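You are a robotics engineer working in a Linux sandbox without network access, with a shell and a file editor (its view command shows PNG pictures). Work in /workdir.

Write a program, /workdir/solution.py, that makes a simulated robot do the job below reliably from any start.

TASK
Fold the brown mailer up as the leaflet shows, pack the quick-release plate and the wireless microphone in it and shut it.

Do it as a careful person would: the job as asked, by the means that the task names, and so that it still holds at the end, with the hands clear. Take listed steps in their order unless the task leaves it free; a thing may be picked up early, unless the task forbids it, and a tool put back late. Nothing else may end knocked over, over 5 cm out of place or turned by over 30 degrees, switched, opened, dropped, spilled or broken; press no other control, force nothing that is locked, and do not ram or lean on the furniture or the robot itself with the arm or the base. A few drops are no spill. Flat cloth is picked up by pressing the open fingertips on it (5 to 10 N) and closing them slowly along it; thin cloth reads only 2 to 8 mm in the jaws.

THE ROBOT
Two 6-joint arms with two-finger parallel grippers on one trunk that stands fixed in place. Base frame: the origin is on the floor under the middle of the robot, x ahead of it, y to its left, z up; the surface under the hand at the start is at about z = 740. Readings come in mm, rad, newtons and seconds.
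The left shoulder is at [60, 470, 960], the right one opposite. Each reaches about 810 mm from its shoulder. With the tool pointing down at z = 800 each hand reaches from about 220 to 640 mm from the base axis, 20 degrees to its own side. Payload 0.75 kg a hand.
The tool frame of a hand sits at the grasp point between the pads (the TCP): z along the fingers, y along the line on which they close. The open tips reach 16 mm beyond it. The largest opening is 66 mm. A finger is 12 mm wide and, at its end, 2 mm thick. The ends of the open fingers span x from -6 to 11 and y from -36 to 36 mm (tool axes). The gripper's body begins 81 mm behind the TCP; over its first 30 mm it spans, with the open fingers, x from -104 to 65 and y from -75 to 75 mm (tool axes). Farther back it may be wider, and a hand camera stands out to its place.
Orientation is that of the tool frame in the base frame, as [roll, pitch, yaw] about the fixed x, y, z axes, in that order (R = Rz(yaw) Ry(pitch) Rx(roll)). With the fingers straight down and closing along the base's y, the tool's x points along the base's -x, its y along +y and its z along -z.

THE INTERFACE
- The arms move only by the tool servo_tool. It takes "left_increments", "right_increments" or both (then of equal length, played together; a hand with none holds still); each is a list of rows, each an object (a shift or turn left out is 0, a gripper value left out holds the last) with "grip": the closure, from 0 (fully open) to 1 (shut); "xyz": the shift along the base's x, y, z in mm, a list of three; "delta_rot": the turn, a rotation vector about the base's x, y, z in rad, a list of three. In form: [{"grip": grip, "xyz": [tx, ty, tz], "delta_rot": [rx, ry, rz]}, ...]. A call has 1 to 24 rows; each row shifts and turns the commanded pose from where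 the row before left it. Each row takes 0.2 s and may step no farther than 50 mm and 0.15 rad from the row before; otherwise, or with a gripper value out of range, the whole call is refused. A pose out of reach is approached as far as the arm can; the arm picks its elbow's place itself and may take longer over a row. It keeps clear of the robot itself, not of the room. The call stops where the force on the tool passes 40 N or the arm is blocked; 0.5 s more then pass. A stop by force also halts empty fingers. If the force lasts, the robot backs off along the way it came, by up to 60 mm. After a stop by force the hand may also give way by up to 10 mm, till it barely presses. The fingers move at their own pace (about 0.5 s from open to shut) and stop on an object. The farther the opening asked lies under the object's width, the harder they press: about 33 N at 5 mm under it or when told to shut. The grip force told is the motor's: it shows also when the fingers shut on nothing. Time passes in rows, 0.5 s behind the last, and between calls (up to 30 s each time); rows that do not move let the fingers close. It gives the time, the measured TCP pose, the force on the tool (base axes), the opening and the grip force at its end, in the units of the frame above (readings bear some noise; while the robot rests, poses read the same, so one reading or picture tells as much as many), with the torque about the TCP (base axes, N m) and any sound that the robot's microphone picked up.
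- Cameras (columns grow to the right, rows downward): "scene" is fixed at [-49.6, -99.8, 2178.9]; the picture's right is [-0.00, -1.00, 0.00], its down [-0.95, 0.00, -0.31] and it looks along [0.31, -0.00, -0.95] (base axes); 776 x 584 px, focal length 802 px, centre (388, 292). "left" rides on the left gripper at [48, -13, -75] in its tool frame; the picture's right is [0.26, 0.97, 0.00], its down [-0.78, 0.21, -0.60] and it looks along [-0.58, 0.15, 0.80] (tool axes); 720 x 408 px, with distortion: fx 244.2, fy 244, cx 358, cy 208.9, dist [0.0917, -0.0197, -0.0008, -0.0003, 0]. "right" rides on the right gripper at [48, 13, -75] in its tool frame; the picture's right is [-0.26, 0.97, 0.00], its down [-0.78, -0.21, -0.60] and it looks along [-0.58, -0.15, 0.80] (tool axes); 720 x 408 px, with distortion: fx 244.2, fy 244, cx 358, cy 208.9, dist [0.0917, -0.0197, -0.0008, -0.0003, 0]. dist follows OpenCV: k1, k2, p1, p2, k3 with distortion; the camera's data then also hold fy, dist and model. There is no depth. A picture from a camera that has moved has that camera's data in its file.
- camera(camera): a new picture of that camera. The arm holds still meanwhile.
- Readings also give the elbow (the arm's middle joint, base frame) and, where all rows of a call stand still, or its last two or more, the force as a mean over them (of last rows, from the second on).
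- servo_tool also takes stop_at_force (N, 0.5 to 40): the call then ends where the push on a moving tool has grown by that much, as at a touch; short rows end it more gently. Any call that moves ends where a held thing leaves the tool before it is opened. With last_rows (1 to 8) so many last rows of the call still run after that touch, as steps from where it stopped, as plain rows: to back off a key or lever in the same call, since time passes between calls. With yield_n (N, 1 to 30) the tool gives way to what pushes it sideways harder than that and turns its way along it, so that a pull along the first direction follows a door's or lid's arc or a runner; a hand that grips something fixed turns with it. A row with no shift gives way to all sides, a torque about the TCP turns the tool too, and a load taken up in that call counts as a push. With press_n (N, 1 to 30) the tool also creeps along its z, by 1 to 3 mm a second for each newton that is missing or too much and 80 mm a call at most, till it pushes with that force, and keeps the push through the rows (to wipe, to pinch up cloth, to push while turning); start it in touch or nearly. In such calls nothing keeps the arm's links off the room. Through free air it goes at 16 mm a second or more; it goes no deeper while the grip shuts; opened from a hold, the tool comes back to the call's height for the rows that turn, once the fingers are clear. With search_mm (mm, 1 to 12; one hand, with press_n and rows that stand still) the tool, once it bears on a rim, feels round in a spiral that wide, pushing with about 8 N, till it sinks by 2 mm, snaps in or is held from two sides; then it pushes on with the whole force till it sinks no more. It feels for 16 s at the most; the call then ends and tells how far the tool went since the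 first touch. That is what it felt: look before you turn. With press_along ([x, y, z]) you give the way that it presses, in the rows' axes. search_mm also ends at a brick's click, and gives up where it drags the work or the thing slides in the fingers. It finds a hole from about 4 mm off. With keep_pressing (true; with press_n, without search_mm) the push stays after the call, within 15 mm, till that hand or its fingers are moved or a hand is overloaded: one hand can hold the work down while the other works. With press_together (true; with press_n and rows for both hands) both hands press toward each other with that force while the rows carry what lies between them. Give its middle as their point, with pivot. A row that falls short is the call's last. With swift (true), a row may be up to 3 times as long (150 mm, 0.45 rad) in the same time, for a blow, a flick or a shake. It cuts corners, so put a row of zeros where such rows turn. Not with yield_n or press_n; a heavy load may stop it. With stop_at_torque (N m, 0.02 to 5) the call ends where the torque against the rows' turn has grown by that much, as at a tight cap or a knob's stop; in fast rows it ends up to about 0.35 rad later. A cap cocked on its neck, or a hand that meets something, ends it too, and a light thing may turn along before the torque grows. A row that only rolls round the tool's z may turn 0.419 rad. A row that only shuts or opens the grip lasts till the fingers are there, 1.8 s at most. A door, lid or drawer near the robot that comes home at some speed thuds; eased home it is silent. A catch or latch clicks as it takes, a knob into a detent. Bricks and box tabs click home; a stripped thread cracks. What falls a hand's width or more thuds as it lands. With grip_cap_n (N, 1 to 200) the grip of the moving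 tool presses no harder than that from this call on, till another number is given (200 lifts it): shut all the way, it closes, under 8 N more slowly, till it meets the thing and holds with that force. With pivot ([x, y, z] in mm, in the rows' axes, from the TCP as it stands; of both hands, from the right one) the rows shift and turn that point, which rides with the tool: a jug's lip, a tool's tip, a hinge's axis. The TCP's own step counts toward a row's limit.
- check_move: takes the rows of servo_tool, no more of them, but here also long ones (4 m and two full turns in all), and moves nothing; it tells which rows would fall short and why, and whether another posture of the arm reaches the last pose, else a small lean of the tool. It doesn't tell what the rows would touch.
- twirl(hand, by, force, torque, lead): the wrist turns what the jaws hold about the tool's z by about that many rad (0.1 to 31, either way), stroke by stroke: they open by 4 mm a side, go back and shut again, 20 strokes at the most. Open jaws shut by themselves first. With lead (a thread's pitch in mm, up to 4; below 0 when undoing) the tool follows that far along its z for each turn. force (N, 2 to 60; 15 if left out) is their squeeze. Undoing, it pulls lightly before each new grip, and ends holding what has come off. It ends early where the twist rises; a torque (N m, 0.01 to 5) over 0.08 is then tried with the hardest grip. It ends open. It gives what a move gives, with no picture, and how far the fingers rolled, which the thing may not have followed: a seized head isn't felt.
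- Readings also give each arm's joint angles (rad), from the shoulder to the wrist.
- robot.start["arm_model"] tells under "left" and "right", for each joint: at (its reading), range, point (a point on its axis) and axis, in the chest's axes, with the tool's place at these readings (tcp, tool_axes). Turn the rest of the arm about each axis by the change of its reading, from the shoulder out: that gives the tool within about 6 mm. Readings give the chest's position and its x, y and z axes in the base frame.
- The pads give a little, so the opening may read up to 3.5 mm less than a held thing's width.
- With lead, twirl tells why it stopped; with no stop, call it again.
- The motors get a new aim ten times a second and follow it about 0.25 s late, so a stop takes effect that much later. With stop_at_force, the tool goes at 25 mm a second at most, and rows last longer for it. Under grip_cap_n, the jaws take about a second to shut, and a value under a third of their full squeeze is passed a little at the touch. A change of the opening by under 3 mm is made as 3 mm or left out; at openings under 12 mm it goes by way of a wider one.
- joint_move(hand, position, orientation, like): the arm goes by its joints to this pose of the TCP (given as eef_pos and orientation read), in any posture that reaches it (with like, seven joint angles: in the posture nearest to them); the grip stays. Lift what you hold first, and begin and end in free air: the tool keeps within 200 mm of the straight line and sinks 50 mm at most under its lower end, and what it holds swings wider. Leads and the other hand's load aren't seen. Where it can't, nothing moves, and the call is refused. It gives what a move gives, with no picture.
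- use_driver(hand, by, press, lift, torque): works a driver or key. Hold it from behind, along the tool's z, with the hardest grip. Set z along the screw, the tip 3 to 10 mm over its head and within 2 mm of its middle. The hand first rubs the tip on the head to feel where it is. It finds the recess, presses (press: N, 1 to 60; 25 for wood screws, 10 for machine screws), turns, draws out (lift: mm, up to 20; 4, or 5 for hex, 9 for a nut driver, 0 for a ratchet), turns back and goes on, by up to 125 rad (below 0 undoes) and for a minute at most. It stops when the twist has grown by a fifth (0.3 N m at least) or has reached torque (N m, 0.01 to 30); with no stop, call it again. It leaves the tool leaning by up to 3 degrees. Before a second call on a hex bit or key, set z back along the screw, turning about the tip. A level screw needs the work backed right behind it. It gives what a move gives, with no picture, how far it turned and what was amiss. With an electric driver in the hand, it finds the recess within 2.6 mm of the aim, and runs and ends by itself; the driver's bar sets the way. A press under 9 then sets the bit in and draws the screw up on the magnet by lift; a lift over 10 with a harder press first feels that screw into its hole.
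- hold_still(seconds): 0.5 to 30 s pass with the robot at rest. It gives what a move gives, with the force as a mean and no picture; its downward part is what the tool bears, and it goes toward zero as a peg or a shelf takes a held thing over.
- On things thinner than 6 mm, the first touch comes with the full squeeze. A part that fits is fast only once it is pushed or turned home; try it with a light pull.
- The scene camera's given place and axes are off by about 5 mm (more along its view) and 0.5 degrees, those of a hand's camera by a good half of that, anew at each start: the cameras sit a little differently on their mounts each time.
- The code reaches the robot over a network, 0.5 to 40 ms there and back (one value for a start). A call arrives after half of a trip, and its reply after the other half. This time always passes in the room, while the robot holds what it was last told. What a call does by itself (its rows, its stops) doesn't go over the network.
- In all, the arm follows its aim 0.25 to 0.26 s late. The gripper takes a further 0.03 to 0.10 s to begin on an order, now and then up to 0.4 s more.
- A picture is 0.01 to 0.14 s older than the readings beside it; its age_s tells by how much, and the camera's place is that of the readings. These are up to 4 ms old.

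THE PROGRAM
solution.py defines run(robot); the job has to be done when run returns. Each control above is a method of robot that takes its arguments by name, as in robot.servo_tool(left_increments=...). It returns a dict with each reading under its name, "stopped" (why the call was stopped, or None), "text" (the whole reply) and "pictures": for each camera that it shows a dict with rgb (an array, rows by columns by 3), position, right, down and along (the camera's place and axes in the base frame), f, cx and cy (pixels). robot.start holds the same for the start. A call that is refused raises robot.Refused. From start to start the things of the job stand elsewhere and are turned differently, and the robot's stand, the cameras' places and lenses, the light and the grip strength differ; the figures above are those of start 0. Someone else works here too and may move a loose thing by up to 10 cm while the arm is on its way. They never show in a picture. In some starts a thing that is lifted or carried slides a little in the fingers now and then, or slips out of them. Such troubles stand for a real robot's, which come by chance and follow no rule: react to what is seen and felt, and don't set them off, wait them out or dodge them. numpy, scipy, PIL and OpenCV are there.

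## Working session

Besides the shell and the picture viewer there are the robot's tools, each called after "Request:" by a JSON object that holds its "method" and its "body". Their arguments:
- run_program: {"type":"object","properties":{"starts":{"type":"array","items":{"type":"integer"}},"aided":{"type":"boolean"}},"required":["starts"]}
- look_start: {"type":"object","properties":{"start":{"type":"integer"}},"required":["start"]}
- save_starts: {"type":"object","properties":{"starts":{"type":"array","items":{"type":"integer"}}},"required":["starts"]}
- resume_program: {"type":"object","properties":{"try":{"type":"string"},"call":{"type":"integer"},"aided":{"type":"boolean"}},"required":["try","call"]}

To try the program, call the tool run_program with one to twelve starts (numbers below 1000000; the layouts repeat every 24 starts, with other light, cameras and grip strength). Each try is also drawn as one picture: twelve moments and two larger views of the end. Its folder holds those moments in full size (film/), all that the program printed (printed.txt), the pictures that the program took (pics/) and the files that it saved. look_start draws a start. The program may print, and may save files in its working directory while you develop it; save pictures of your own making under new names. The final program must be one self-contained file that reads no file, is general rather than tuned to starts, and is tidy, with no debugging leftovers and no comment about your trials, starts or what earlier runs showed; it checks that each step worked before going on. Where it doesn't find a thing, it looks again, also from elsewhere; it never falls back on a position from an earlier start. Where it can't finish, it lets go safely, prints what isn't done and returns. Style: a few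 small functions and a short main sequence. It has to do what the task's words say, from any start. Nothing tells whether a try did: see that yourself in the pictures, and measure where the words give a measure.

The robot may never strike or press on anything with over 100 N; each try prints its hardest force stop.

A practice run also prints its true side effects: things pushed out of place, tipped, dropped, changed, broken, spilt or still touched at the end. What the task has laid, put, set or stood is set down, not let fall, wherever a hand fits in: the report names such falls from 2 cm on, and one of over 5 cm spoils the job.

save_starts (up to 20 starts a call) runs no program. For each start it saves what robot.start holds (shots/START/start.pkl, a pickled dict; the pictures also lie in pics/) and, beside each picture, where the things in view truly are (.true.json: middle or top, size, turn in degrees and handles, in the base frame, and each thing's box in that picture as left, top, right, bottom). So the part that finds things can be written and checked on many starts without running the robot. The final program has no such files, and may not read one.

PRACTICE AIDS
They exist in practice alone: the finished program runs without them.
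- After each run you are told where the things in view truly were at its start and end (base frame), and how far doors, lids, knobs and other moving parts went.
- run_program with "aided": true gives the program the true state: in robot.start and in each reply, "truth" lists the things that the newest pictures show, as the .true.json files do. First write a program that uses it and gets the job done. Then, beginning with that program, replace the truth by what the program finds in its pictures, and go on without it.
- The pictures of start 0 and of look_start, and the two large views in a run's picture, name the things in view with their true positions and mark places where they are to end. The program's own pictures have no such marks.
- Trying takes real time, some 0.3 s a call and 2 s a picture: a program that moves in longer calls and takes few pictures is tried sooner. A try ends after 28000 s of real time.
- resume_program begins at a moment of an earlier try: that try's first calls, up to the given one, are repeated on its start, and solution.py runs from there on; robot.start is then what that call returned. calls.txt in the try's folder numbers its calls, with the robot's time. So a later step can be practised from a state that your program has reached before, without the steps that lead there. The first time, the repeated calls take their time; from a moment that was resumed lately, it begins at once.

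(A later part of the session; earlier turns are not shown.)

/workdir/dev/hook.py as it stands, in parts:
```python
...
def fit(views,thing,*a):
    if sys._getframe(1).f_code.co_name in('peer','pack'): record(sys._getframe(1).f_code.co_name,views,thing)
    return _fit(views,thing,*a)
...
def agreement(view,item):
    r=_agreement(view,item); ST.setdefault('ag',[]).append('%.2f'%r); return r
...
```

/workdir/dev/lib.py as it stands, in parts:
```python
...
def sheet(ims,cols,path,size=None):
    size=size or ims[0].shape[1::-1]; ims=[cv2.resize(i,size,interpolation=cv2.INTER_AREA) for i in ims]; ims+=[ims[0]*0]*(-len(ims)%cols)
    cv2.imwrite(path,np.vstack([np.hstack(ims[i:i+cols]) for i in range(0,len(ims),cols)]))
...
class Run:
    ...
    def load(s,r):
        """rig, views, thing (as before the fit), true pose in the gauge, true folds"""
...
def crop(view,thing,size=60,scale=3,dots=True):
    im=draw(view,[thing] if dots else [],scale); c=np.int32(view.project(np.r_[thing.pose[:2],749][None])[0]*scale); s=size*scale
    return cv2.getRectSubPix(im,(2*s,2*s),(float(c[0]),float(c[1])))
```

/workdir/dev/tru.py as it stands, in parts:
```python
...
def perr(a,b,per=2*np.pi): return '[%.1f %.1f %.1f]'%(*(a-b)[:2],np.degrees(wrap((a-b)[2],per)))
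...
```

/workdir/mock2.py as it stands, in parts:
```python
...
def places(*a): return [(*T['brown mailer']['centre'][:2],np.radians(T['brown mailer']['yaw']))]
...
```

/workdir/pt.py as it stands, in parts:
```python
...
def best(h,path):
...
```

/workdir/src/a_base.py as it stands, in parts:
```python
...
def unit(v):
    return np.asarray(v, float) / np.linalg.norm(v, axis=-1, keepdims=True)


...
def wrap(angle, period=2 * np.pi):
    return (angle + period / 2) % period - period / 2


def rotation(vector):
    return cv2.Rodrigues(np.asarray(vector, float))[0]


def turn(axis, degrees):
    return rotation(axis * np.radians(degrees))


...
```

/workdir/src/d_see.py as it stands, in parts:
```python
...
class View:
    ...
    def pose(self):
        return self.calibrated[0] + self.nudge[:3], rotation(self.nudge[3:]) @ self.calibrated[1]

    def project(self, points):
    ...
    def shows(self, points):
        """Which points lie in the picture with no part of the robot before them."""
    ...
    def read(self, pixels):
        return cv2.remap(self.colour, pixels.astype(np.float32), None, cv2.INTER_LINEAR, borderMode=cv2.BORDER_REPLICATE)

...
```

```bash
cd /workdir && ls runs/075_start94 | head -40; for s in 58 68 90 93 94 95 100 101 103 112; do echo "== $s"; sed -n '/# lockR/,/# packL/p' runs/075_start$s/log.txt | grep -E "close_side|seat_tabs|!|look" | sed -E 's/\[[0-9. ,]*\] -[0-9.]+ //; s/lfe[-0-9]+ lbe[-0-9]+//' | cut -c1-120 | head -9; done
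```

```text
back.pkl
calls.txt
earsL.pkl
earsR.pkl
film
film.png
front.pkl
inner.pkl
line.pkl
log.txt
parkL.pkl
parkR.pkl
pics
printed.txt
rec.pkl
solution.py
start.pkl
survey.pkl
touch.pkl
== 58
    . 418 close_side r[2,4,2]w8.6  F86 B86  lo1 lt1 rfe90 rbe90 ro90 rt71 ri109
    . 420 seat_tabs r[2,3,11]w8.6  F86 B86  lo1 lt1 rfe90 rbe90 ro90 rt73 ri107
    . 422 seat_tabs r[2,3,7]w8.6  F86 B86  lo1 lt1 rfe90 rbe90 ro90 rt78 ri103
    . 424 seat_tabs r[2,0,-1]  B86  lo1 lt1 rfe90 rbe90 ro90 rt77 ri102
   ! 425  click, click
    . 427 seat_tabs r[1,0,-2]  F87 B87  lo1 rfe90 rbe90 ro90 rt80 ri99
  look 0.45 1.9s at (395 1 -89.1)  err [-0.5 1.5 -0.6] F87 B87 L-1  lo1 lt1 li21 rfe90 rbe90 ro90 rt80 ri99(102)
    . 458 close_side l[6,1,5]w8.6 [398.0, -2.0, 741.0] -90.0  F87 B87  lo90 lt70 li110 rfe90 ro90 rt81 ri99
    . 460 seat_tabs l[6,1,13]w8.6 [398.0, -2.0, 741.0] -90.0  F87 B87  lo90 lt75 li106 rfe90 ro90 rt81 ri99
== 68
    . 419 close_side r[-1,4,3]w8.6  F88 B84  lw1 lt1 rfe90 rbe90 ro90 rt70 ri110
    . 421 seat_tabs r[-3,4,-2]w9.2  F88 B84  lw1 lt1 rfe90 rbe90 ro90 rt77 ri104
    . 423 seat_tabs r[-4,0,-5]w8.2 [400.0, -3.0, 742.0] -89.0  F88 B84  lw1 lt1 rfe90 rbe90 ro90 rt76 ri105
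    . 425 seat_tabs r[1,-2,-1] [402.0, -3.0, 742.0] -89.0  F88  lw1 lo1 lt1 rfe90 rbe90 ro90 rt75 ri104
   ! 426  click, click
    . 428 seat_tabs r[2,0,1] [402.0, -3.0, 741.0] -89.0  F89  lw1 lo1 lt1 rfe90 rbe90 ro90 rt81 ri98
  look 0.48 1.7s at (401 -3 -88.5)  err [-0.0 0.3 0.1] F89 B87  lw1 lo1 lt1 li23(28) rfe90 rbe90 ro90 rt81 ri98
    . 459 close_side l[3,-2,2]w8.9 [402.0, -5.0, 741.0] -89.0  F89 B87  lw1 lo90 lt71 li109 rfe90 ro90 rt81 ri99
    . 461 seat_tabs l[2,-2,5]w9.2 [402.0, -5.0, 741.0] -89.0  F89 B87  lw1 lo90 lt79 li102 rfe90 ro90 rt81 ri99
== 90
    . 381 close_side r[1,3,3]w8.8  F89 B86  lo1 lt1 rfe90 rbe90 ro90 rt75 ri105
   ! 382  click, click
    . 383 seat_tabs r[1,3,11]w8.8  F89 B86  lo1 lt1 rfe90 rbe90 ro90 rt80 ri101
    . 385 seat_tabs r[1,3,7]w8.5  F89 B86  lo1 lt1 rfe90 rbe90 ro90 rt80 ri101
    . 387 seat_tabs r[1,1,-1]  F89  lo1 lt1 rfe90 rbe90 rw1 ro90 rt79 ri100
  look 0.51 2.4s at (393 7 -91.6)  err [-0.1 0.4 -0.0] F89 B87 L-1  lo1 lt1 li22 rfe90 rbe90 rw1 ro90 rt79 ri100(90)
    . 418 close_side l[3,-2,3]w8.8  F89  lo90 lt72 li108 rfe90 rbe90 ro90 rt80 ri100
   ! 419  click, click
    . 420 seat_tabs l[3,-2,10]w8.8  F89  lo90 lt80 li100 rfe90 rbe90 ro90 rt80 ri100
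== 93
    . 380 close_side r[1,3,4]w8.6  F88 B87  lt1 rfe90 rbe90 ro90 rt69 ri111
   ! 381  click, click
    . 382 seat_tabs r[-2,3,2]w9.8  F88 B87  lt1 rfe90 rbe90 ro90 rt81 ri99
    . 384 seat_tabs r[-3,-1,-2]w8.6  F89 B88  lt1 rfe90 rbe90 ro90 rt81 ri99
    . 386 seat_tabs r[3,1,0]  F89  lo1 lt1 rfe90 rbe90 rw1 ro90 rt81 ri98
  look 0.52 2.7s at (399 7 -90.6)  err [0.2 0.1 0.1] F89 B88 L-1  lo1 lt1 li22 rfe90 rw1 ro90 rt81 ri98(105)
    . 417 close_side l[4,0,3]w8.6  F89 B88  lo90 lt72 li108 rfe90 ro90 rt82 ri99
   ! 418  click, click
    . 419 seat_tabs l[0,0,0]w9.6  F89 B89  lo90 lt80 li100 rfe90 rw1 ro90 rt82 ri98
== 94
    . 440 close_side r[2,4,4]w8.7  F86 B87  lw1 lo1 lt1 rfe90 rbe90 ro90 rt72 ri108
    . 442 seat_tabs r[2,4,12]w8.7  F86 B87  lw1 lo1 lt1 rfe90 rbe90 ro90 rt80 ri101
    . 444 seat_tabs r[2,4,8]w8.7  F86 B87  lw1 lo1 lt1 rfe90 rbe90 ro90 rt80 ri101
    . 446 seat_tabs r[2,-1,0]  B87  lw1 lo1 lt1 rfe90 rbe90 ro90 rt80 ri100
    . 449 seat_tabs r[1,-2,1]  B87  lw1 lo1 lt1 rfe90 rbe90 ro90 rt80 ri100
    . 451 seat_tabs r[0,0,-5]  F86 B87  lw1 lo1 lt1 rfe90 rbe90 ro90 rt80 ri100
    . 453 close_side r[1,4,-1]w9.0  F86 B87  lw1 lo1 lt1 rfe90 rbe90 ro90 rt80 ri100
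    . 455 seat_tabs r[0,3,4]w9.5  F86 B88  lw1 lo1 lt1 rfe90 rbe90 ro90 rt80 ri100
    . 457 seat_tabs r[0,4,0]w8.1  F86 B88  lw1 lo1 lt1 rfe90 rbe90 ro90 rt80 ri100
== 95
    . 417 close_side r[2,2,1]w8.6 [398.0, -5.0, 742.0] -89.0  F84 B85  lo1 lt1 rfe90 rbe90 ro90 rt72 ri108
    . 419 seat_tabs r[1,1,9]w8.6 [397.0, -5.0, 741.0] -90.0  F84 B85  lo1 lt1 rfe90 rbe90 ro90 rt73 ri107
    . 421 seat_tabs r[1,1,6]w8.4 [397.0, -5.0, 741.0] -90.0  F84 B85  lo1 lt1 rfe90 rbe90 ro90 rt74 ri107
    . 423 seat_tabs r[1,0,0] [397.0, -5.0, 741.0] -89.0  B85  lt1 rfe90 rbe90 rw1 ro90 rt73 ri106
   ! 424  click, click
    . 426 seat_tabs r[1,-1,-1] [398.0, -5.0, 741.0] -89.0  B85  lt1 rfe90 rbe90 rw1 ro90 rt81 ri98
  look 0.52 1.8s at (398 -5 -89.4)  err [0.8 0.2 -0.1] F87 B87 T-0(6)  lt1 li21(28) rfe90 rbe90 rw1 ro90 rt81 ri98(93)
    . 457 close_side l[4,-1,4]w8.4 [400.0, -8.0, 741.0] -90.0  F87 B87  lo90 lt70 li110 rfe90 ro90 rt81 ri99
   ! 458  click, click
== 100
    . 363 close_side r[1,4,5]w8.5  F90 B87  lt1 rfe90 rbe90 ro90 rt70 ri110
   ! 364  click, click
    . 365 seat_tabs r[-2,4,0]w9.2  F90 B87  lt1 rfe90 rbe90 ro90 rt81 ri99
    . 367 seat_tabs r[-4,1,-4]w8.4  F90 B87  lt1 rfe90 rbe90 ro90 rt81 ri99
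    . 369 seat_tabs r[1,0,1]  F90  lt1 rfe90 rbe90 ro90 rt81 ri98
  look 0.56 2.5s at (395 0 -92.0)  err [1.0 -0.0 -0.0] F90 B88 L-1  lt1 li23 rfe90 rbe90 ro90 rt81 ri98
    . 400 close_side l[1,-2,2]w8.5 [395.0, -2.0, 741.0] -92.0  F90  lo90 lt71 li109 rfe90 rbe90 ro90 rt82 ri98
   ! 401  click, click
    . 402 seat_tabs l[-1,-1,2]w9.4 [395.0, -2.0, 741.0] -92.0  F90 B88  lo90 lt80 li100 rfe90 rbe90 ro90 rt82 ri98
== 101
    . 418 close_side r[2,6,6]w8.6  F86 B86  lt1 rfe90 rbe90 ro90 rt69 ri111
    . 420 seat_tabs r[2,7,14]w8.6  F86 B86  lt1 rfe90 rbe90 ro90 rt73 ri107
    . 422 seat_tabs r[2,6,10]w8.6  F86 B86  lt1 rfe90 rbe90 ro90 rt79 ri102
    . 424 seat_tabs r[1,0,0]  F86  lt1 rfe90 rbe90 ro90 rt78 ri101
    . 427 seat_tabs r[0,-1,-1]  F86  lt1 rfe90 rbe90 ro90 rt79 ri100
    . 429 seat_tabs r[-1,0,-1]  F86 B86  lt1 rfe90 rbe90 ro90 rt79 ri100
    . 431 close_side r[-1,4,2]w9.0 1 F86 B86  lo1 lt1 rfe90 rbe90 ro90 rt79 ri101
   ! 432  click, click
    . 433 seat_tabs r[-2,3,7]w9.0  F86 B86  lo1 lt1 rfe90 rbe90 ro90 rt80 ri101
== 103
    . 444 close_side r[0,7,7]w8.5  F86 B86  lw1 lt1 rfe90 rbe90 ro90 rt67 ri113
   ! 445  click, click
    . 446 seat_tabs r[-1,6,6]w10.0  F86 B87  lw1 lt1 rfe90 rbe90 ro90 rt81 ri99
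    . 448 seat_tabs r[-3,4,2]w8.5  F86 B87  lw1 lt1 rfe90 rbe90 ro90 rt81 ri99
    . 450 seat_tabs r[0,-1,-1]  B87  lw1 lt1 rfe90 rbe90 ro90 rt81 ri98
  look 0.45 1.6s at (387 8 -92.1)  err [-0.3 -0.5 -0.3] F87 B87  lw1 lt1 li22 rfe90 ro90 rt81 ri98
    . 481 close_side l[2,-2,3]w8.5  F87 B87  lw1 lo90 lt70 li110 rfe90 ro90 rt82 ri99
   ! 482  click, click
    . 483 seat_tabs l[-1,-2,0]w9.2  F89 B89  lw1 lo90 lt81 li100 rfe90 ro90 rt82 ri99
== 112
    . 455 close_side r[1,3,4]w8.6  F87 B89  lo1 lt1 rfe90 rbe90 ro90 rt70 ri110
   ! 456  click, click
    . 457 seat_tabs r[-3,2,0]w9.6  F87 B90  lo1 lt1 rfe90 rbe90 ro90 rt80 ri100
    . 459 seat_tabs r[-4,1,-3]w8.5  F87 B90  lt1 rfe90 rbe90 ro90 rt80 ri100
    . 461 seat_tabs r[2,0,0]  B90  lt1 rfe90 rbe90 ro90 rt80 ri99
  look 0.49 1.7s at (397 2 -88.7)  err [0.9 0.1 -0.0] F87 B90  lt1 li23 rfe90 rbe90 ro90 rt80 ri99
    . 492 close_side l[2,-1,3]w8.8 [398.0, -1.0, 741.0] -89.0  F87 B90  lo90 lt70 li110 rfe90 ro90 rt81 ri99
   ! 493  click, click
    . 494 seat_tabs l[-2,-1,-3]w9.6 [398.0, -1.0, 741.0] -89.0  F89 B89  lo90 lt81 li99 rfe90 ro90 rt81 ri99
```

```bash
cd /workdir && cat dev/tru.py; ls runs/075_start94/pics | tail -5; ls runs/075_start94/film; tail -5 runs/075_start94/calls.txt | cut -c1-300
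```

```text
TN={'front':'front wall','back':'back wall','lid':'lid','tuck':'tuck flap'}; SH={'front':'F','back':'B','lid':'L','tuck':'T'}
for _h in HANDS:
    for _a,_b,_c in (('front ear','front ear','fe'),('back ear','back ear','be'),('wing','lid wing','w'),('outer','outer wall','o'),('top','wall top','t'),('inner','inner wall','i')): TN[f'{_h} {_a}']=f'{_h} {_b}'; SH[f'{_h} {_a}']=_h[0]+_c
def true_folds(T): return {n:T['brown mailer '+m]['now'] for n,m in TN.items() if 'brown mailer '+m in T}
def true_pose(T):
    piv={'back wall':(0,61.5),'front wall':(0,-61.5),'left outer wall':(-98.2,0),'right outer wall':(98.2,0)}; A=[];B=[]; F=true_folds(T)
    for k,v in piv.items():
        if 'brown mailer '+k in T: A.append(complex(*v)); B.append(complex(*T['brown mailer '+k]['pivot'][:2]))
    for h,s in SIDE.items():
        if abs(F.get(h+' outer',9))<1:
            for k,u in (('wall top',161.3),('inner wall',168)):
                if f'brown mailer {h} {k}' in T: A.append(-s*u); B.append(complex(*T[f'brown mailer {h} {k}']['pivot'][:2]))
    if 'brown mailer' in T: A.append(0); B.append(complex(*T['brown mailer']['centre'][:2]))
    if len(A)<2: return None
    A=np.array(A);B=np.array(B); r=np.sum((B-B.mean())*np.conj(A-A.mean())); r/=abs(r); c=B.mean()-r*A.mean()
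    return np.array([c.real,c.imag,np.angle(r)])
def gauged(G,p): return np.r_[rotation(G[2]*Z)[:2,:2]@(p[:2]-[350,0])+[350,0]+G[:2],p[2]+G[2]]
def gauge(est,p):
    a=wrap(est[2]-p[2]); return np.r_[est[:2]-gauged(np.r_[0,0,a],p)[:2],a]
def perr(a,b,per=2*np.pi): return '[%.1f %.1f %.1f]'%(*(a-b)[:2],np.degrees(wrap((a-b)[2],per)))
def fstr(F,est=None): return ' '.join(f"{SH[n]}{v:.0f}"+(f"({est[n]:.0f})" if est and abs(est[n]-v)>3.5 else '') for n,v in F.items() if abs(v)>.5 or est and abs(est[n])>3.5)
620_right.png
622_scene.json
622_scene.png
623_scene.json
623_scene.png
00_0s.png
01_70s.png
02_145s.png
03_269s.png
04_446s.png
05_587s.png
06_707s.png
07_736s.png
08_749s.png
09_783s.png
10_889s.png
11_926s.png
573 913.3 s joint_move
574 913.3 s camera
575 915.1 s joint_move
576 915.1 s camera
577 925.7 s camera
```

```bash
cd /workdir && cat > t20.py <<'EOF'
from dev.lib import *
R=Run(sys.argv[1]); r=[x for x in R.of('locate') if 'micro' in x['name']][0]
rig,V,th,p,F=R.load(r); print(p)
th.pose[:]=p
ims=[]
for v in V:
    if v.shows(np.r_[p[:2],749][None])[0]:
        ims.append(crop(v,th,35,4,dots=False)); ims.append(crop(v,th,35,4)); print(v.name,'%.2f'%agreement(v,th))
for r in R.of('peer')[-1:]:
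    rig,V2,th2,p2,F=R.load(r); th2.pose[:]=p
    for v in V2: ims.append(crop(v,th2,70,2,dots=False)); ims.append(crop(v,th2,70,2)); print('peer','%.2f'%agreement(v,th2))
sheet(ims,6,'v/a.png',(210,210))
for q in range(4):
    th.pose[:]=p+q*np.pi/2*Z; print(q,fit(V,th,10,.15),perr(th.pose,p,np.pi))
EOF
python3 t20.py 075_start113
```

```text
[ 287.9 -224.4   -0. ]
left 0.69
right 0.70
right 0.86
right 0.82
right 0.65
scene 0.75
peer 0.86
peer 0.69
peer 0.82
0 0.20699816095362905 [-3.2 0.2 -5.2]
1 0.164502542785626 [0.0 -12.0 -89.5]
2 0.1706367279661877 [20.5 -5.3 2.5]
3 0.15980862462288808 [-3.4 -11.4 -86.0]
```

View /workdir/v/a.png

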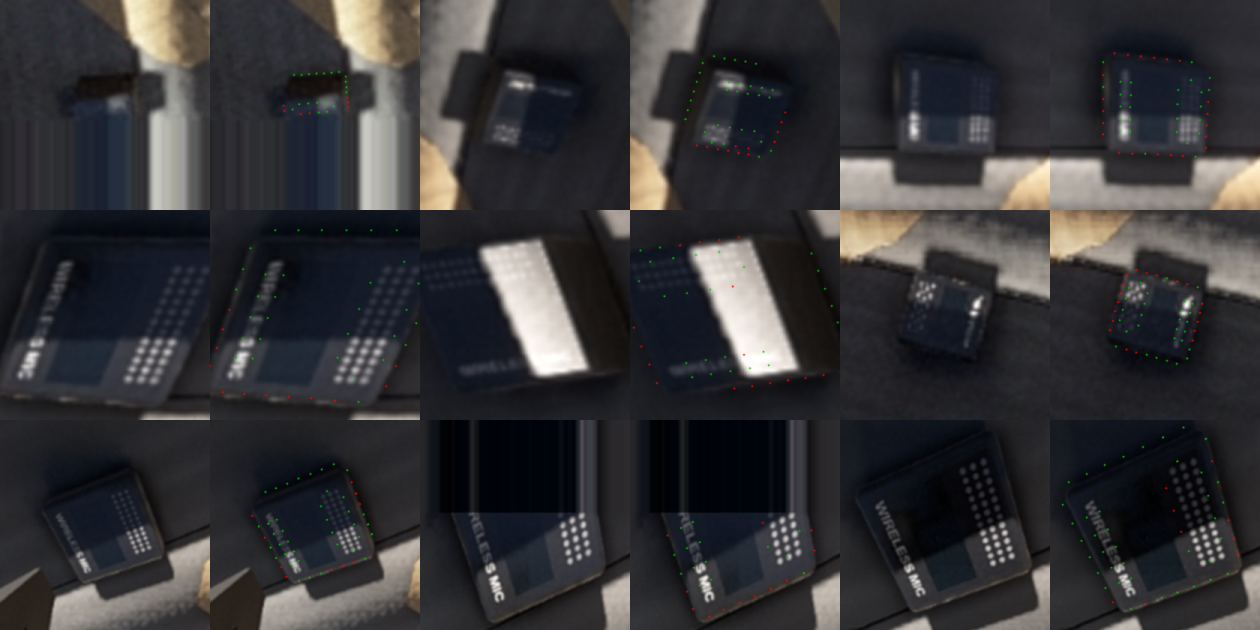

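```bash
cd /workdir && cat > t21.py <<'EOF'
from dev.lib import *
ims=[]
for n in ('075_start113','073_start89'):
    R=Run(n); r=[x for x in R.of('locate') if 'micro' in x['name']][0]
    rig,V,th,p,F=R.load(r); ims.append(V[-1].picture['rgb'][...,::-1])
ims.append(cv2.imread('runs/075_start113/pics/000_scene.png')); 
sheet(ims,3,'v/a.png',(430,324))
EOF
python3 t21.py; ls runs/*/rec.pkl | wc -l; grep -h "locate micro" runs/07*/log.txt | awk '{print $3}' | sort -n | tr '\n' ' '; echo;  grep -h "locate quick" runs/07*/log.txt | awk '{print $3}' | sort -n | tr '\n' ' '
```

```text
65
0.00 0.00 0.14 0.16 0.17 0.18 0.21 0.21 0.23 0.23 0.24 0.24 0.24 0.24 0.24 0.25 0.26 0.27 0.27 0.27 0.29 0.29 0.29 0.29 0.30 0.32 0.32 0.33 0.34 0.34 0.34 0.34 0.35 0.35 0.36 0.36 0.36 0.37 0.37 0.37 0.38 0.38 0.38 0.38 0.38 0.38 0.38 0.39 0.39 0.40 0.40 0.41 0.41 0.42 0.42 0.42 0.43 0.43 0.43 0.44 0.44 0.45 0.45 0.46 0.46 0.47 
0.35 0.40 0.40 0.41 0.41 0.41 0.41 0.42 0.42 0.42 0.43 0.44 0.44 0.44 0.44 0.45 0.45 0.45 0.47 0.47 0.48 0.48 0.48 0.48 0.49 0.49 0.49 0.49 0.50 0.51 0.51 0.51 0.52 0.53 0.53 0.54 0.54 0.54 0.54 0.55 0.55 0.55 0.55 0.55 0.55 0.55 0.56 0.56 0.56 0.56 0.57 0.57 0.57 0.57 0.57 0.58 0.58 0.58 0.59 0.59 0.60 0.60 0.61 0.61 0.65 0.66 0.68 0.69 0.72 
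```

View /workdir/v/a.png

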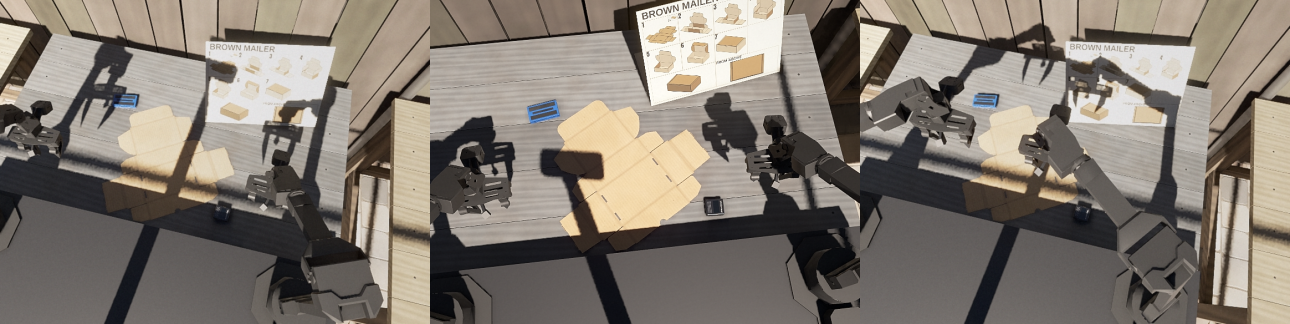

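```bash
cd /workdir && cat > t22.py <<'EOF'
from dev.lib import *
from multiprocessing import Pool
cv2.setNumThreads(1)
def names():
    seen={}
    for f in sorted(glob.glob('runs/0[67]*/rec.pkl')):
        n=f.split('/')[1]; rec=pickle.load(open(f,'rb'))
        if any(r['kind']=='locate' and 'micro' in r['name'] and r['step']=='survey' and 'wireless microphone' in r['T'] for r in rec) and os.path.isdir(f'runs/{n}/pics'): seen[n.split('start')[1]]=n
    return list(seen.values())
def load(n):
    R=Run(n); r=[x for x in R.of('locate') if 'micro' in x['name']][0]; return (r,*R.load(r))
def job(n):
    r,rig,V,th,p,F=load(n); t=time.process_time()
    C=list(places(V,th,6,14)); t=time.process_time()-t; d=[np.linalg.norm((c-p)[:2]) for c in C]
    rank=int(np.argmin(d)); out=[]
    for c in C[:8]+[p]:
        fs=[]
        for q in range(4):
            th.pose[:]=c+q*np.pi/2*Z; fs.append((fit(V,th,10,.15),*th.pose))
        out.append(fs)
    good=max(out[-1])[0]; bad=max(f[0] for fs in out for f in fs if np.linalg.norm(np.array(f[1:3])-p[:2])>15)
    print(n,'rank',rank,'d %.0f'%d[rank],'true %.2f false %.2f'%(good,bad),perr(np.array(max(out[-1])[1:]),p,np.pi),'%.1fs'%t,flush=True)
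    return n,out
if __name__=='__main__':
    N=names(); print(len(N)); pickle.dump(dict(Pool(2).map(job,N,1)),open('v/mic.pkl','wb'))
EOF
export OMP_NUM_THREADS=1 OPENBLAS_NUM_THREADS=1; time python3 t22.py
```

```text
34
067_start0 rank 2 d 2 true 0.32 false 0.20 [0.6 1.4 -0.7] 1.2s
067_start14 rank 0 d 8 true 0.41 false 0.23 [3.2 1.7 0.5] 1.2s
067_start6 rank 0 d 5 true 0.40 false 0.33 [1.8 1.3 0.9] 1.2s
067_start9 rank 1 d 8 true 0.47 false 0.25 [3.1 -0.6 -0.1] 1.2s
068_start53 rank 0 d 5 true 0.45 false 0.27 [3.1 -1.8 1.3] 1.1s
071_start48 rank 1 d 8 true 0.43 false 0.25 [1.2 1.1 0.1] 1.2s
074_start61 rank 0 d 5 true 0.37 false 0.18 [2.5 -0.1 0.4] 1.1s
072_start57 rank 0 d 4 true 0.46 false 0.16 [1.5 -0.0 -0.3] 1.1s
072_start62 rank 2 d 0 true 0.21 false 0.21 [-3.2 3.3 1.5] 1.2s
075_start68 rank 1 d 1 true 0.24 false 0.16 [-2.5 -0.8 -0.1] 1.1s
072_start49 rank 0 d 15 true 0.40 false 0.22 [4.4 0.3 -0.6] 1.1s
071_start50 rank 0 d 5 true 0.45 false 0.22 [0.9 -0.0 0.6] 1.1s
074_start51 rank 0 d 6 true 0.42 false 0.18 [0.9 1.3 0.6] 1.1s
071_start54 rank 1 d 4 true 0.28 false 0.20 [-2.8 -2.2 -2.5] 1.1s
072_start56 rank 0 d 9 true 0.25 false 0.26 [5.4 4.8 -6.0] 1.1s
072_start55 rank 1 d 3 true 0.29 false 0.30 [3.1 1.6 -0.1] 1.1s
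075_start58 rank 1 d 3 true 0.41 false 0.14 [-0.2 -0.7 -0.4] 1.2s
071_start59 rank 1 d 6 true 0.35 false 0.27 [0.8 1.0 -0.4] 1.2s
072_start60 rank 1 d 9 true 0.30 false 0.20 [6.0 1.0 -1.9] 1.1s
072_start63 rank 0 d 8 true 0.25 false 0.20 [5.2 -3.2 -0.1] 1.1s
072_start64 rank 1 d 4 true 0.45 false 0.17 [0.4 -1.1 0.3] 1.1s
074_start76 rank 0 d 6 true 0.38 false 0.18 [1.2 3.1 -1.0] 1.1s
074_start77 rank 0 d 2 true 0.41 false 0.24 [1.8 -0.3 -0.6] 1.1s
074_start89 rank 0 d 5 true 0.38 false 0.22 [3.7 0.1 -0.1] 1.1s
075_start91 rank 0 d 3 true 0.34 false 0.26 [2.8 -0.5 0.9] 1.2s
075_start90 rank 0 d 7 true 0.39 false 0.22 [1.4 0.3 1.3] 1.3s
075_start93 rank 3 d 6 true 0.24 false 0.24 [-6.2 2.6 2.2] 1.1s
075_start94 rank 0 d 8 true 0.32 false 0.22 [0.9 2.0 -2.1] 1.1s
075_start100 rank 0 d 6 true 0.30 false 0.17 [2.0 0.9 -1.0] 1.2s
075_start95 rank 1 d 8 true 0.27 false 0.22 [3.0 3.3 1.9] 1.2s
075_start101 rank 0 d 4 true 0.38 false 0.22 [0.8 -0.6 0.4] 1.2s
075_start103 rank 1 d 7 true 0.27 false 0.26 [4.7 2.2 0.5] 1.2s
075_start113 rank 13 d 22 true 0.21 false 0.21 [-3.2 0.2 -5.2] 1.0s
075_start112 rank 0 d 6 true 0.47 false 0.26 [-0.5 -2.0 0.3] 1.1s
real	1m26.614s
user	2m42.944s
sys	0m5.830s
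```

```bash
cd /workdir && cat > t23.py <<'EOF'
from t22 import *
def ortho(v,c,z,half=48,cell=1.0):
    g=np.stack(np.meshgrid(np.arange(-half,half,cell),np.arange(-half,half,cell)),-1); P=np.c_[c[:2]+g.reshape(-1,2)@rotation(c[2]*Z)[:2,:2].T,np.full(g[...,0].size,z)]
    px=v.project(P).reshape(*g.shape).astype(np.float32); im=cv2.remap(v.picture['rgb'],px,None,cv2.INTER_LINEAR); return im,v.shows(P).reshape(g.shape[:2])
if __name__=='__main__':
  rows=[]
  for n in '075_start113 072_start62 072_start56 072_start55 075_start93 075_start103 075_start68 072_start63 075_start95 075_start112'.split():
    r,rig,V,th,p,F=load(n); ims=[]
    for v in V:
        im,m=ortho(v,p,758)
        if m.mean()>.3: ims.append(np.uint8(255*(im[...,::-1]/255)**.6*m[...,None]))
    ims=ims[:13]; rows.append(np.hstack(ims+[ims[0]*0]*(13-len(ims))))
  cv2.imwrite('v/a.png',np.vstack(rows))
EOF
python3 t23.py
```

```text
(no output)
```

View /workdir/v/a.png

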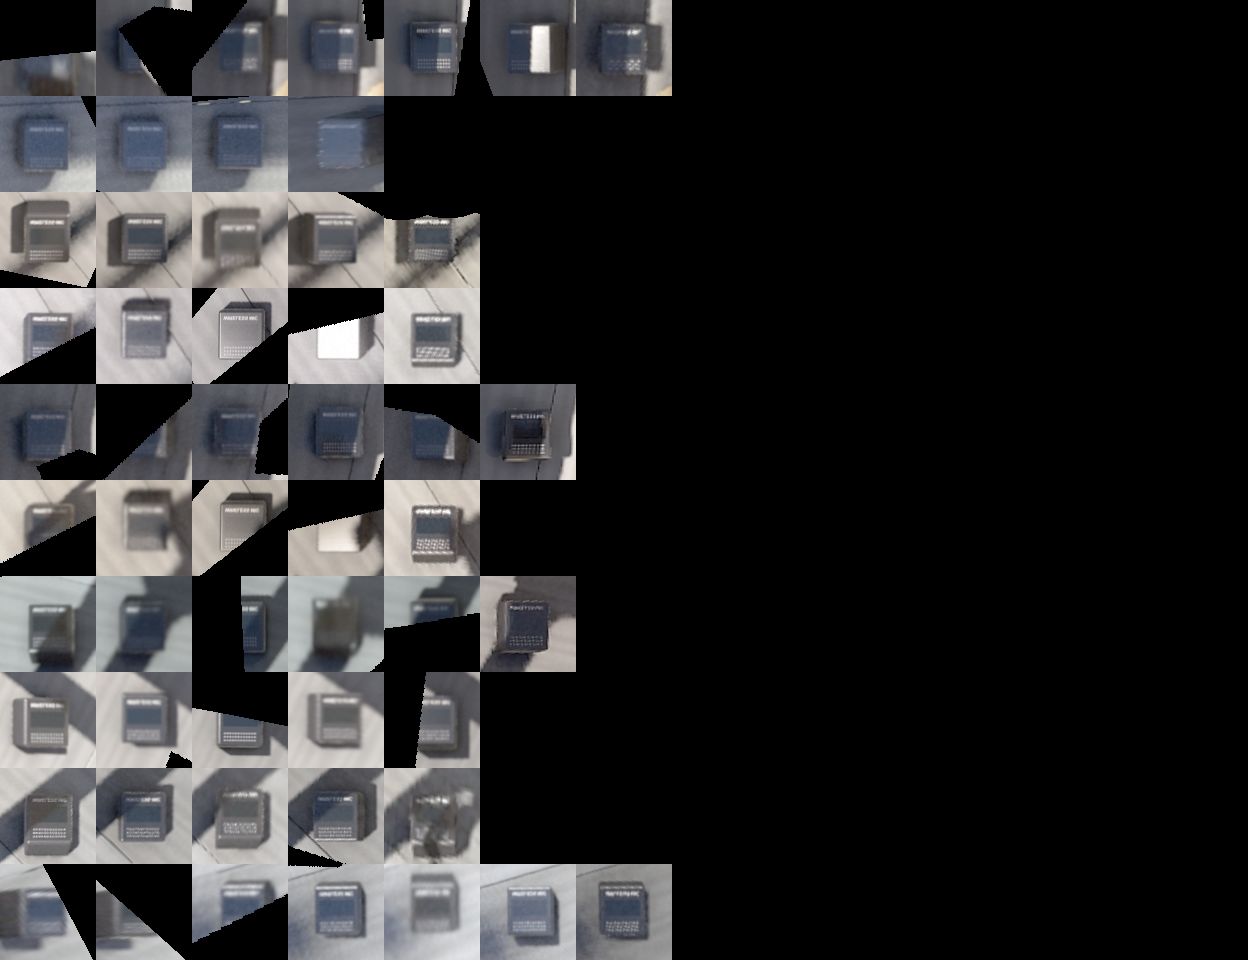

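```bash
cd /workdir && cat > t24.py <<'EOF'
from t22 import *
def feature(views,z,cell,disc,clip,lo=(20,-650),hi=(860,650)):
    grid=np.stack(np.meshgrid(np.arange(lo[0],hi[0],cell),np.arange(lo[1],hi[1],cell),z),axis=-1)[:,:,0]; P=grid.reshape(-1,3); out=[]
    for v in views:
        L=v.read(v.project(P).reshape(*grid.shape[:2],2)).mean(2); g=grid[::3,::3]; shown=(v.shows(g.reshape(-1,3))&(unit(g.reshape(-1,3)-v.pose()[0])[:,2]<-.35)).reshape(g.shape[:2])
        out.append((L,cv2.resize(np.uint8(shown),L.shape[::-1],interpolation=cv2.INTER_NEAREST)))
    return grid,out
def job(n):
    r,rig,V,th,p,F=load(n); grid,out=feature(V,758.,2.,0,0); pickle.dump((grid.astype(np.float32),[(L.astype(np.float16),m) for L,m in out],p),open(f'/tmp/f_{n}.pkl','wb'))
if __name__=='__main__': Pool(2).map(job,names(),1)
EOF
export OMP_NUM_THREADS=1 OPENBLAS_NUM_THREADS=1; time python3 t24.py
cat > t25.py <<'EOF'
from t22 import *
def template(yaw,cell=2.,blur=1.0):
    g=np.stack(np.meshgrid(*[np.arange(-17,18)*cell]*2),-1)@turn(Z,yaw)[:2,:2]; u,v=np.abs(g[...,0]),g[...,1]
    face=np.float32((u<23)&(np.abs(v)<25)); t=np.float32((u<17)&(v>-19.5)&(v<-14.5))+.6*np.float32((u<16)&(v>9)&(v<21)); t=cv2.GaussianBlur(t,(0,0),blur)
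    t=(t-(t*face).sum()/face.sum())*face; return t/np.linalg.norm(t),face
def score(out,disc=7,clip=.3,eps=.02,w0=1):
    K=cv2.getStructuringElement(cv2.MORPH_ELLIPSE,(disc,disc)); S=0;C=0
    for L,m in out:
        T=np.minimum(cv2.morphologyEx(L.astype(np.float32),cv2.MORPH_TOPHAT,K),clip); S=S+T*m; C=C+m.astype(np.float32)
    S=S/(C+w0); S=np.float32(S); best=[]
    for yaw in range(0,360,10):
        t,f=template(yaw); a=cv2.filter2D(S,-1,t); m1=cv2.filter2D(S,-1,f); m2=cv2.filter2D(S*S,-1,f); n=f.sum()
        best.append(a/np.sqrt(np.maximum(m2-m1*m1/n,0)+n*eps**2))
    return np.max(best,0),np.argmax(best,0)*10,S
def job(a):
    n,k=a; grid,out,p=pickle.load(open(f'/tmp/f_{n}.pkl','rb')); s,yaw,S=score(out,**k); d=np.linalg.norm(grid[...,:2]-p[:2],axis=2)
    i=np.unravel_index((s*(d<8)).argmax(),s.shape); j=np.unravel_index((s*(d>30)).argmax(),s.shape)
    return n,s[i],s[j],d[i],np.degrees(wrap(np.radians(yaw[i])-p[2])),grid[j][:2]
if __name__=='__main__':
    N=names(); P=Pool(2)
    for k in eval(sys.argv[1]):
        R=P.map(job,[(n,k) for n in N],1); m=np.array([r[1]-r[2] for r in R]); print(k,'margin',np.round(np.sort(m)[:8]*100),'med %.2f'%np.median(m),'true min %.2f false max %.2f'%(min(r[1] for r in R),max(r[2] for r in R)))
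        if len(sys.argv)>2:
            for r in sorted(R,key=lambda r:r[1]-r[2])[:8]: print('  ',r[0],'%.2f %.2f d%.0f yaw%.0f'%r[1:5],r[5])
EOF
time python3 t25.py "[{}]" v
```

```text
{} margin [-10.  -6.  -4.  -2.   4.   5.   5.   5.] med 0.12 true min 0.54 false max 0.71
   072_start62 0.58 0.67 d4 yaw7 [636. 648.]
   075_start93 0.54 0.60 d8 yaw-168 [ 318. -310.]
   075_start113 0.59 0.63 d2 yaw3 [ 652. -346.]
   071_start54 0.64 0.66 d3 yaw3 [ 196. -108.]
   072_start56 0.66 0.62 d4 yaw1 [160. 596.]
   075_start68 0.69 0.64 d1 yaw5 [ 594. -472.]
   067_start0 0.74 0.69 d1 yaw1 [ 434. -332.]
   072_start60 0.66 0.60 d5 yaw7 [ 592. -460.]
real	0m13.114s
user	0m23.166s
sys	0m2.153s

real	0m18.949s
user	0m35.320s
sys	0m1.548s
```

```bash
cd /workdir && export OMP_NUM_THREADS=1 OPENBLAS_NUM_THREADS=1; cat > t26.py <<'EOF'
from t22 import *
def template(yaw,cell=2.,blur=1.0,grille=.6,size=(23,25)):
    g=np.stack(np.meshgrid(*[np.arange(-17,18)*cell]*2),-1)@turn(Z,yaw)[:2,:2]; u,v=np.abs(g[...,0]),g[...,1]
    face=np.float32((u<size[0])&(np.abs(v)<size[1])); t=np.float32((u<17)&(v>-19.5)&(v<-14.5))+grille*np.float32((u<16)&(v>9)&(v<21)); t=cv2.GaussianBlur(t,(0,0),blur)
    t=(t-(t*face).sum()/face.sum())*face; return t/np.linalg.norm(t),face
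def score(out,disc=7,clip=.3,eps=.02,w0=1,dil=3,mode='view',sm=0,**k):
    K=cv2.getStructuringElement(cv2.MORPH_ELLIPSE,(disc,disc)); TT=[template(y,**k) for y in range(0,360,10)]; A=np.zeros((36,*out[0][0].shape),np.float32); C=0
    for L,m in out:
        L=L.astype(np.float32)
        if sm: L=cv2.GaussianBlur(L,(0,0),sm)
        T=np.minimum(cv2.morphologyEx(L,cv2.MORPH_TOPHAT,K),clip); m=cv2.erode(m,np.ones((15,15))).astype(np.float32); C=C+m
        sd=np.sqrt(np.maximum(cv2.blur(T*T,(23,23))-cv2.blur(T,(23,23))**2,0)+eps**2)*24
        for a,(t,f) in zip(A,TT):
            c=cv2.filter2D(T,-1,t)/sd
            a+=m*(cv2.dilate(c,np.ones((dil,dil))) if dil else c)
    A/=C+w0
    return A.max(0),A.argmax(0)*10,0
def job(a):
    n,k=a; grid,out,p=pickle.load(open(f'/tmp/f_{n}.pkl','rb')); s,yaw,S=score(out,**k); d=np.linalg.norm(grid[...,:2]-p[:2],axis=2)
    i=np.unravel_index((s*(d<8)).argmax(),s.shape); j=np.unravel_index((s*(d>30)).argmax(),s.shape)
    return n,s[i],s[j],d[i],np.degrees(wrap(np.radians(yaw[i])-p[2])),grid[j][:2]
if __name__=='__main__':
    N=names(); P=Pool(2)
    if len(sys.argv)>3: N=[n for n in N if n.split('start')[1] in '62 93 113 54 56 68 0 60 55 103 95 63'.split()]
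    for k in eval(sys.argv[1]):
        R=P.map(job,[(n,k) for n in N],1); m=np.array([r[1]/r[2] for r in R]); print(k,'ratio',np.round(np.sort(m)[:8]*100),'med %.2f'%np.median(m),'true min %.2f false max %.2f'%(min(r[1] for r in R),max(r[2] for r in R)),flush=True)
        if sys.argv[2]=='v':
            for r in sorted(R,key=lambda r:r[1]/r[2])[:8]: print('  ',r[0],'%.2f %.2f d%.0f yaw%.0f'%r[1:5],r[5])
EOF
time python3 t26.py "[{}]" v h; time python3 t26.py "[dict(dil=0),dict(disc=5),dict(disc=9),dict(clip=.15),dict(clip=1),dict(eps=.005),dict(eps=.05),dict(w0=3),dict(grille=.35),dict(grille=1),dict(size=(26,28)),dict(blur=.5)]" - h
```

```text
{} ratio [ 92.  94.  94.  98.  99. 106. 109. 109.] med 1.07 true min 0.39 false max 0.46
   075_start93 0.39 0.43 d8 yaw2 [ 276. -350.]
   075_start113 0.44 0.46 d3 yaw3 [ 650. -346.]
   072_start60 0.41 0.44 d4 yaw-3 [282. 302.]
   075_start68 0.45 0.46 d4 yaw-5 [ 594. -472.]
   075_start103 0.41 0.41 d5 yaw-2 [ 598. -170.]
   071_start54 0.40 0.38 d0 yaw3 [ 646. -376.]
   072_start62 0.42 0.39 d2 yaw7 [440. 276.]
   072_start55 0.48 0.44 d4 yaw-2 [240. 168.]
{'dil': 0} ratio [ 88.  90.  92. 100. 102. 103. 103. 104.] med 1.03 true min 0.35 false max 0.44
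{'disc': 5} ratio [ 86.  87.  89.  90. 102. 105. 105. 106.] med 1.05 true min 0.33 false max 0.44
{'disc': 9} ratio [ 89.  94.  95.  96.  99. 102. 111. 115.] med 1.07 true min 0.40 false max 0.48
{'clip': 0.15} ratio [ 87.  90.  97. 101. 101. 103. 108. 108.] med 1.05 true min 0.35 false max 0.44
{'clip': 1} ratio [ 90.  92.  94.  95. 104. 105. 106. 108.] med 1.05 true min 0.40 false max 0.49
{'eps': 0.005} ratio [ 84.  91.  91.  92.  98. 101. 102. 105.] med 1.02 true min 0.40 false max 0.50
{'eps': 0.05} ratio [ 94.  94.  96.  97. 103. 106. 108. 109.] med 1.07 true min 0.35 false max 0.41
{'w0': 3} ratio [ 91.  94.  94.  96.  98. 101. 105. 109.] med 1.03 true min 0.29 false max 0.35
{'grille': 0.35} ratio [81. 87. 92. 93. 97. 98. 98. 99.] med 0.98 true min 0.39 false max 0.56
{'grille': 1} ratio [75. 76. 77. 80. 82. 84. 87. 89.] med 0.86 true min 0.38 false max 0.55
{'size': (26, 28)} ratio [ 93.  97.  98.  99.  99. 108. 111. 113.] med 1.10 true min 0.39 false max 0.47
{'blur': 0.5} ratio [ 89.  95.  98. 102. 104. 109. 110. 114.] med 1.09 true min 0.40 false max 0.47
real	0m27.097s
user	0m52.388s
sys	0m0.584s

real	5m8.904s
user	10m5.439s
sys	0m4.594s
```

```bash
cd /workdir && export OMP_NUM_THREADS=1 OPENBLAS_NUM_THREADS=1; cat > t27.py <<'EOF'
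from t22 import *
def patch(yaw,u0,u1,v0,v1,cell=2.):
    g=np.stack(np.meshgrid(*[np.arange(-17,18)*cell]*2),-1)@turn(Z,yaw)[:2,:2]; u,v=g[...,0],g[...,1]
    t=np.float32((u>u0)&(u<u1)&(v>v0)&(v<v1)); return t/t.sum()
def score(out,disc=7,clip=.3,w0=1,halves=1,gw=1.5,pw=1,plain=((-21,21,-10,5),),sq=0,sm=0,mx=1):
    K=cv2.getStructuringElement(cv2.MORPH_ELLIPSE,(disc,disc)); S=0;C=0
    for L,m in out:
        L=L.astype(np.float32)
        if sm: L=cv2.GaussianBlur(L,(0,0),sm)
        T=np.minimum(cv2.morphologyEx(L,cv2.MORPH_TOPHAT,K),clip); S=S+T*m; C=C+m.astype(np.float32)
    S=np.float32(S/(C+w0)); best=[]
    for yaw in range(0,360,10):
        f=lambda *a: cv2.filter2D(S,-1,patch(yaw,*a))
        U=((-17,0),(0,17)) if halves else ((-17,17),)
        P=np.max([f(*a) for a in plain],0) if mx else np.mean([f(*a) for a in plain],0)
        a=np.min([f(*u,-20,-14) for u in U],0)-pw*P; b=np.min([f(*u,9,21) for u in U],0)-pw*P
        s=np.sqrt(np.clip(a,0,None)*np.clip(b,0,None)) if sq else np.minimum(a,gw*b)
        best.append(s)
    return np.max(best,0),np.argmax(best,0)*10,S
def job(a):
    n,k=a; grid,out,p=pickle.load(open(f'/tmp/f_{n}.pkl','rb')); s,yaw,S=score(out,**k); d=np.linalg.norm(grid[...,:2]-p[:2],axis=2)
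    i=np.unravel_index((s*(d<8)).argmax(),s.shape); j=np.unravel_index((s*(d>30)).argmax(),s.shape)
    return n,s[i],s[j],d[i],np.degrees(wrap(np.radians(yaw[i])-p[2])),grid[j][:2]
if __name__=='__main__':
    N=names(); P=Pool(2)
    if len(sys.argv)>3: N=[n for n in N if n.split('start')[1] in '62 93 113 54 56 68 0 60 55 103 95 63'.split()]
    for k in eval(sys.argv[1]):
        R=P.map(job,[(n,k) for n in N],1); m=np.array([r[1]/r[2] for r in R]); print(k,'ratio',np.round(np.sort(m)[:8]*100),'med %.2f'%np.median(m),'true min %.3f false max %.3f'%(min(r[1] for r in R),max(r[2] for r in R)),flush=True)
        if sys.argv[2]=='v':
            for r in sorted(R,key=lambda r:r[1]/r[2])[:8]: print('  ',r[0],'%.3f %.3f d%.0f yaw%.0f'%r[1:5],r[5])
EOF
time python3 t27.py "[{}]" v h; time python3 t27.py "[dict(sq=1),dict(halves=0),dict(pw=1.5),dict(plain=((-21,21,-10,5),(22,30,-25,25),(-30,-22,-25,25))),dict(plain=((-21,21,-10,5),(22,30,-25,25),(-30,-22,-25,25)),sq=1,disc=9),dict(clip=.15),dict(sm=.7)]" - h
```

```text
{} ratio [ 43.  93. 113. 135. 138. 143. 182. 187.] med 1.62 true min 0.039 false max 0.091
   072_start62 0.039 0.091 d6 yaw-3 [638. 646.]
   075_start113 0.072 0.077 d6 yaw-7 [618. 224.]
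   071_start54 0.095 0.084 d3 yaw3 [ 196. -116.]
   075_start103 0.067 0.050 d2 yaw-2 [ 560. -290.]
   067_start0 0.108 0.078 d7 yaw1 [ 436. -338.]
   075_start93 0.084 0.059 d2 yaw-18 [ 838. -354.]
   075_start68 0.112 0.062 d1 yaw5 [ 590. -200.]
   075_start95 0.124 0.066 d2 yaw4 [558. 180.]
{'sq': 1} ratio [ 65.  98. 111. 121. 129. 130. 130. 145.] med 1.30 true min 0.049 false max 0.088
{'halves': 0} ratio [ 48. 111. 121. 133. 139. 158. 161. 168.] med 1.59 true min 0.046 false max 0.096
{'pw': 1.5} ratio [ 36.  67. 109. 124. 140. 176. 190. 214.] med 1.83 true min 0.030 false max 0.083
{'plain': ((-21, 21, -10, 5), (22, 30, -25, 25), (-30, -22, -25, 25))} ratio [ 49. 108. 111. 114. 123. 124. 126. 132.] med 1.25 true min 0.038 false max 0.076
{'plain': ((-21, 21, -10, 5), (22, 30, -25, 25), (-30, -22, -25, 25)), 'sq': 1, 'disc': 9} ratio [124. 126. 155. 159. 171. 172. 173. 182.] med 1.72 true min 0.076 false max 0.085
{'clip': 0.15} ratio [ 64.  69. 139. 142. 146. 148. 149. 152.] med 1.49 true min 0.035 false max 0.072
{'sm': 0.7} ratio [ 27.  62.  67.  81.  86. 101. 119. 128.] med 1.10 true min 0.024 false max 0.087
real	0m10.493s
user	0m19.356s
sys	0m0.762s

real	1m14.654s
user	2m23.281s
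sys	0m3.626s
```

```bash
cd /workdir && export OMP_NUM_THREADS=1 OPENBLAS_NUM_THREADS=1; time python3 t27.py "[dict(dict(plain=((-21,21,-10,5),(22,30,-25,25),(-30,-22,-25,25)),sq=1,disc=9),**k) for k in [dict(disc=11),dict(disc=13),dict(halves=0),dict(halves=0,disc=11),dict(halves=0,disc=11,clip=.2),dict(halves=0,disc=11,clip=.5),dict(halves=0,disc=11,mx=0),dict(halves=0,disc=11,sq=0),dict(halves=0,disc=11,w0=2),dict(halves=0,disc=11,plain=((-21,21,-10,5),)),dict(halves=0,disc=11,plain=((-21,21,-10,5),(20,26,-25,25),(-26,-20,-25,25))),dict(halves=0,disc=11,plain=((-21,21,-10,5),(22,30,-25,25),(-30,-22,-25,25),(-23,23,25,31),(-23,23,-31,-25)))]]" - h | sed -E "s/.*'disc'//"
```

```text
: 11} ratio [103. 140. 143. 149. 152. 163. 167. 184.] med 1.65 true min 0.073 false max 0.087
: 13} ratio [103. 118. 135. 144. 145. 154. 160. 187.] med 1.57 true min 0.074 false max 0.083
: 9, 'halves': 0} ratio [134. 137. 153. 165. 173. 174. 184. 190.] med 1.79 true min 0.084 false max 0.094
: 11, 'halves': 0} ratio [124. 139. 147. 148. 165. 167. 171. 172.] med 1.69 true min 0.089 false max 0.093
: 11, 'halves': 0, 'clip': 0.2} ratio [126. 148. 153. 162. 168. 170. 176. 182.] med 1.73 true min 0.071 false max 0.062
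: 11, 'halves': 0, 'clip': 0.5} ratio [ 98. 126. 128. 143. 146. 162. 165. 177.] med 1.63 true min 0.101 false max 0.150
: 11, 'halves': 0, 'mx': 0} ratio [105. 120. 123. 136. 140. 146. 146. 152.] med 1.46 true min 0.094 false max 0.125
: 11, 'halves': 0} ratio [112. 140. 160. 167. 167. 176. 181. 186.] med 1.79 true min 0.091 false max 0.093
: 11, 'halves': 0, 'w0': 2} ratio [136. 137. 142. 143. 166. 169. 169. 173.] med 1.69 true min 0.074 false max 0.079
: 11, 'halves': 0} ratio [ 71. 103. 110. 110. 138. 144. 150. 152.] med 1.47 true min 0.089 false max 0.159
: 11, 'halves': 0} ratio [121. 122. 130. 148. 148. 148. 153. 155.] med 1.51 true min 0.079 false max 0.094
: 11, 'halves': 0} ratio [138. 143. 146. 148. 167. 173. 178. 178.] med 1.75 true min 0.072 false max 0.093
real	2m4.576s
user	3m59.377s
sys	0m6.015s
```

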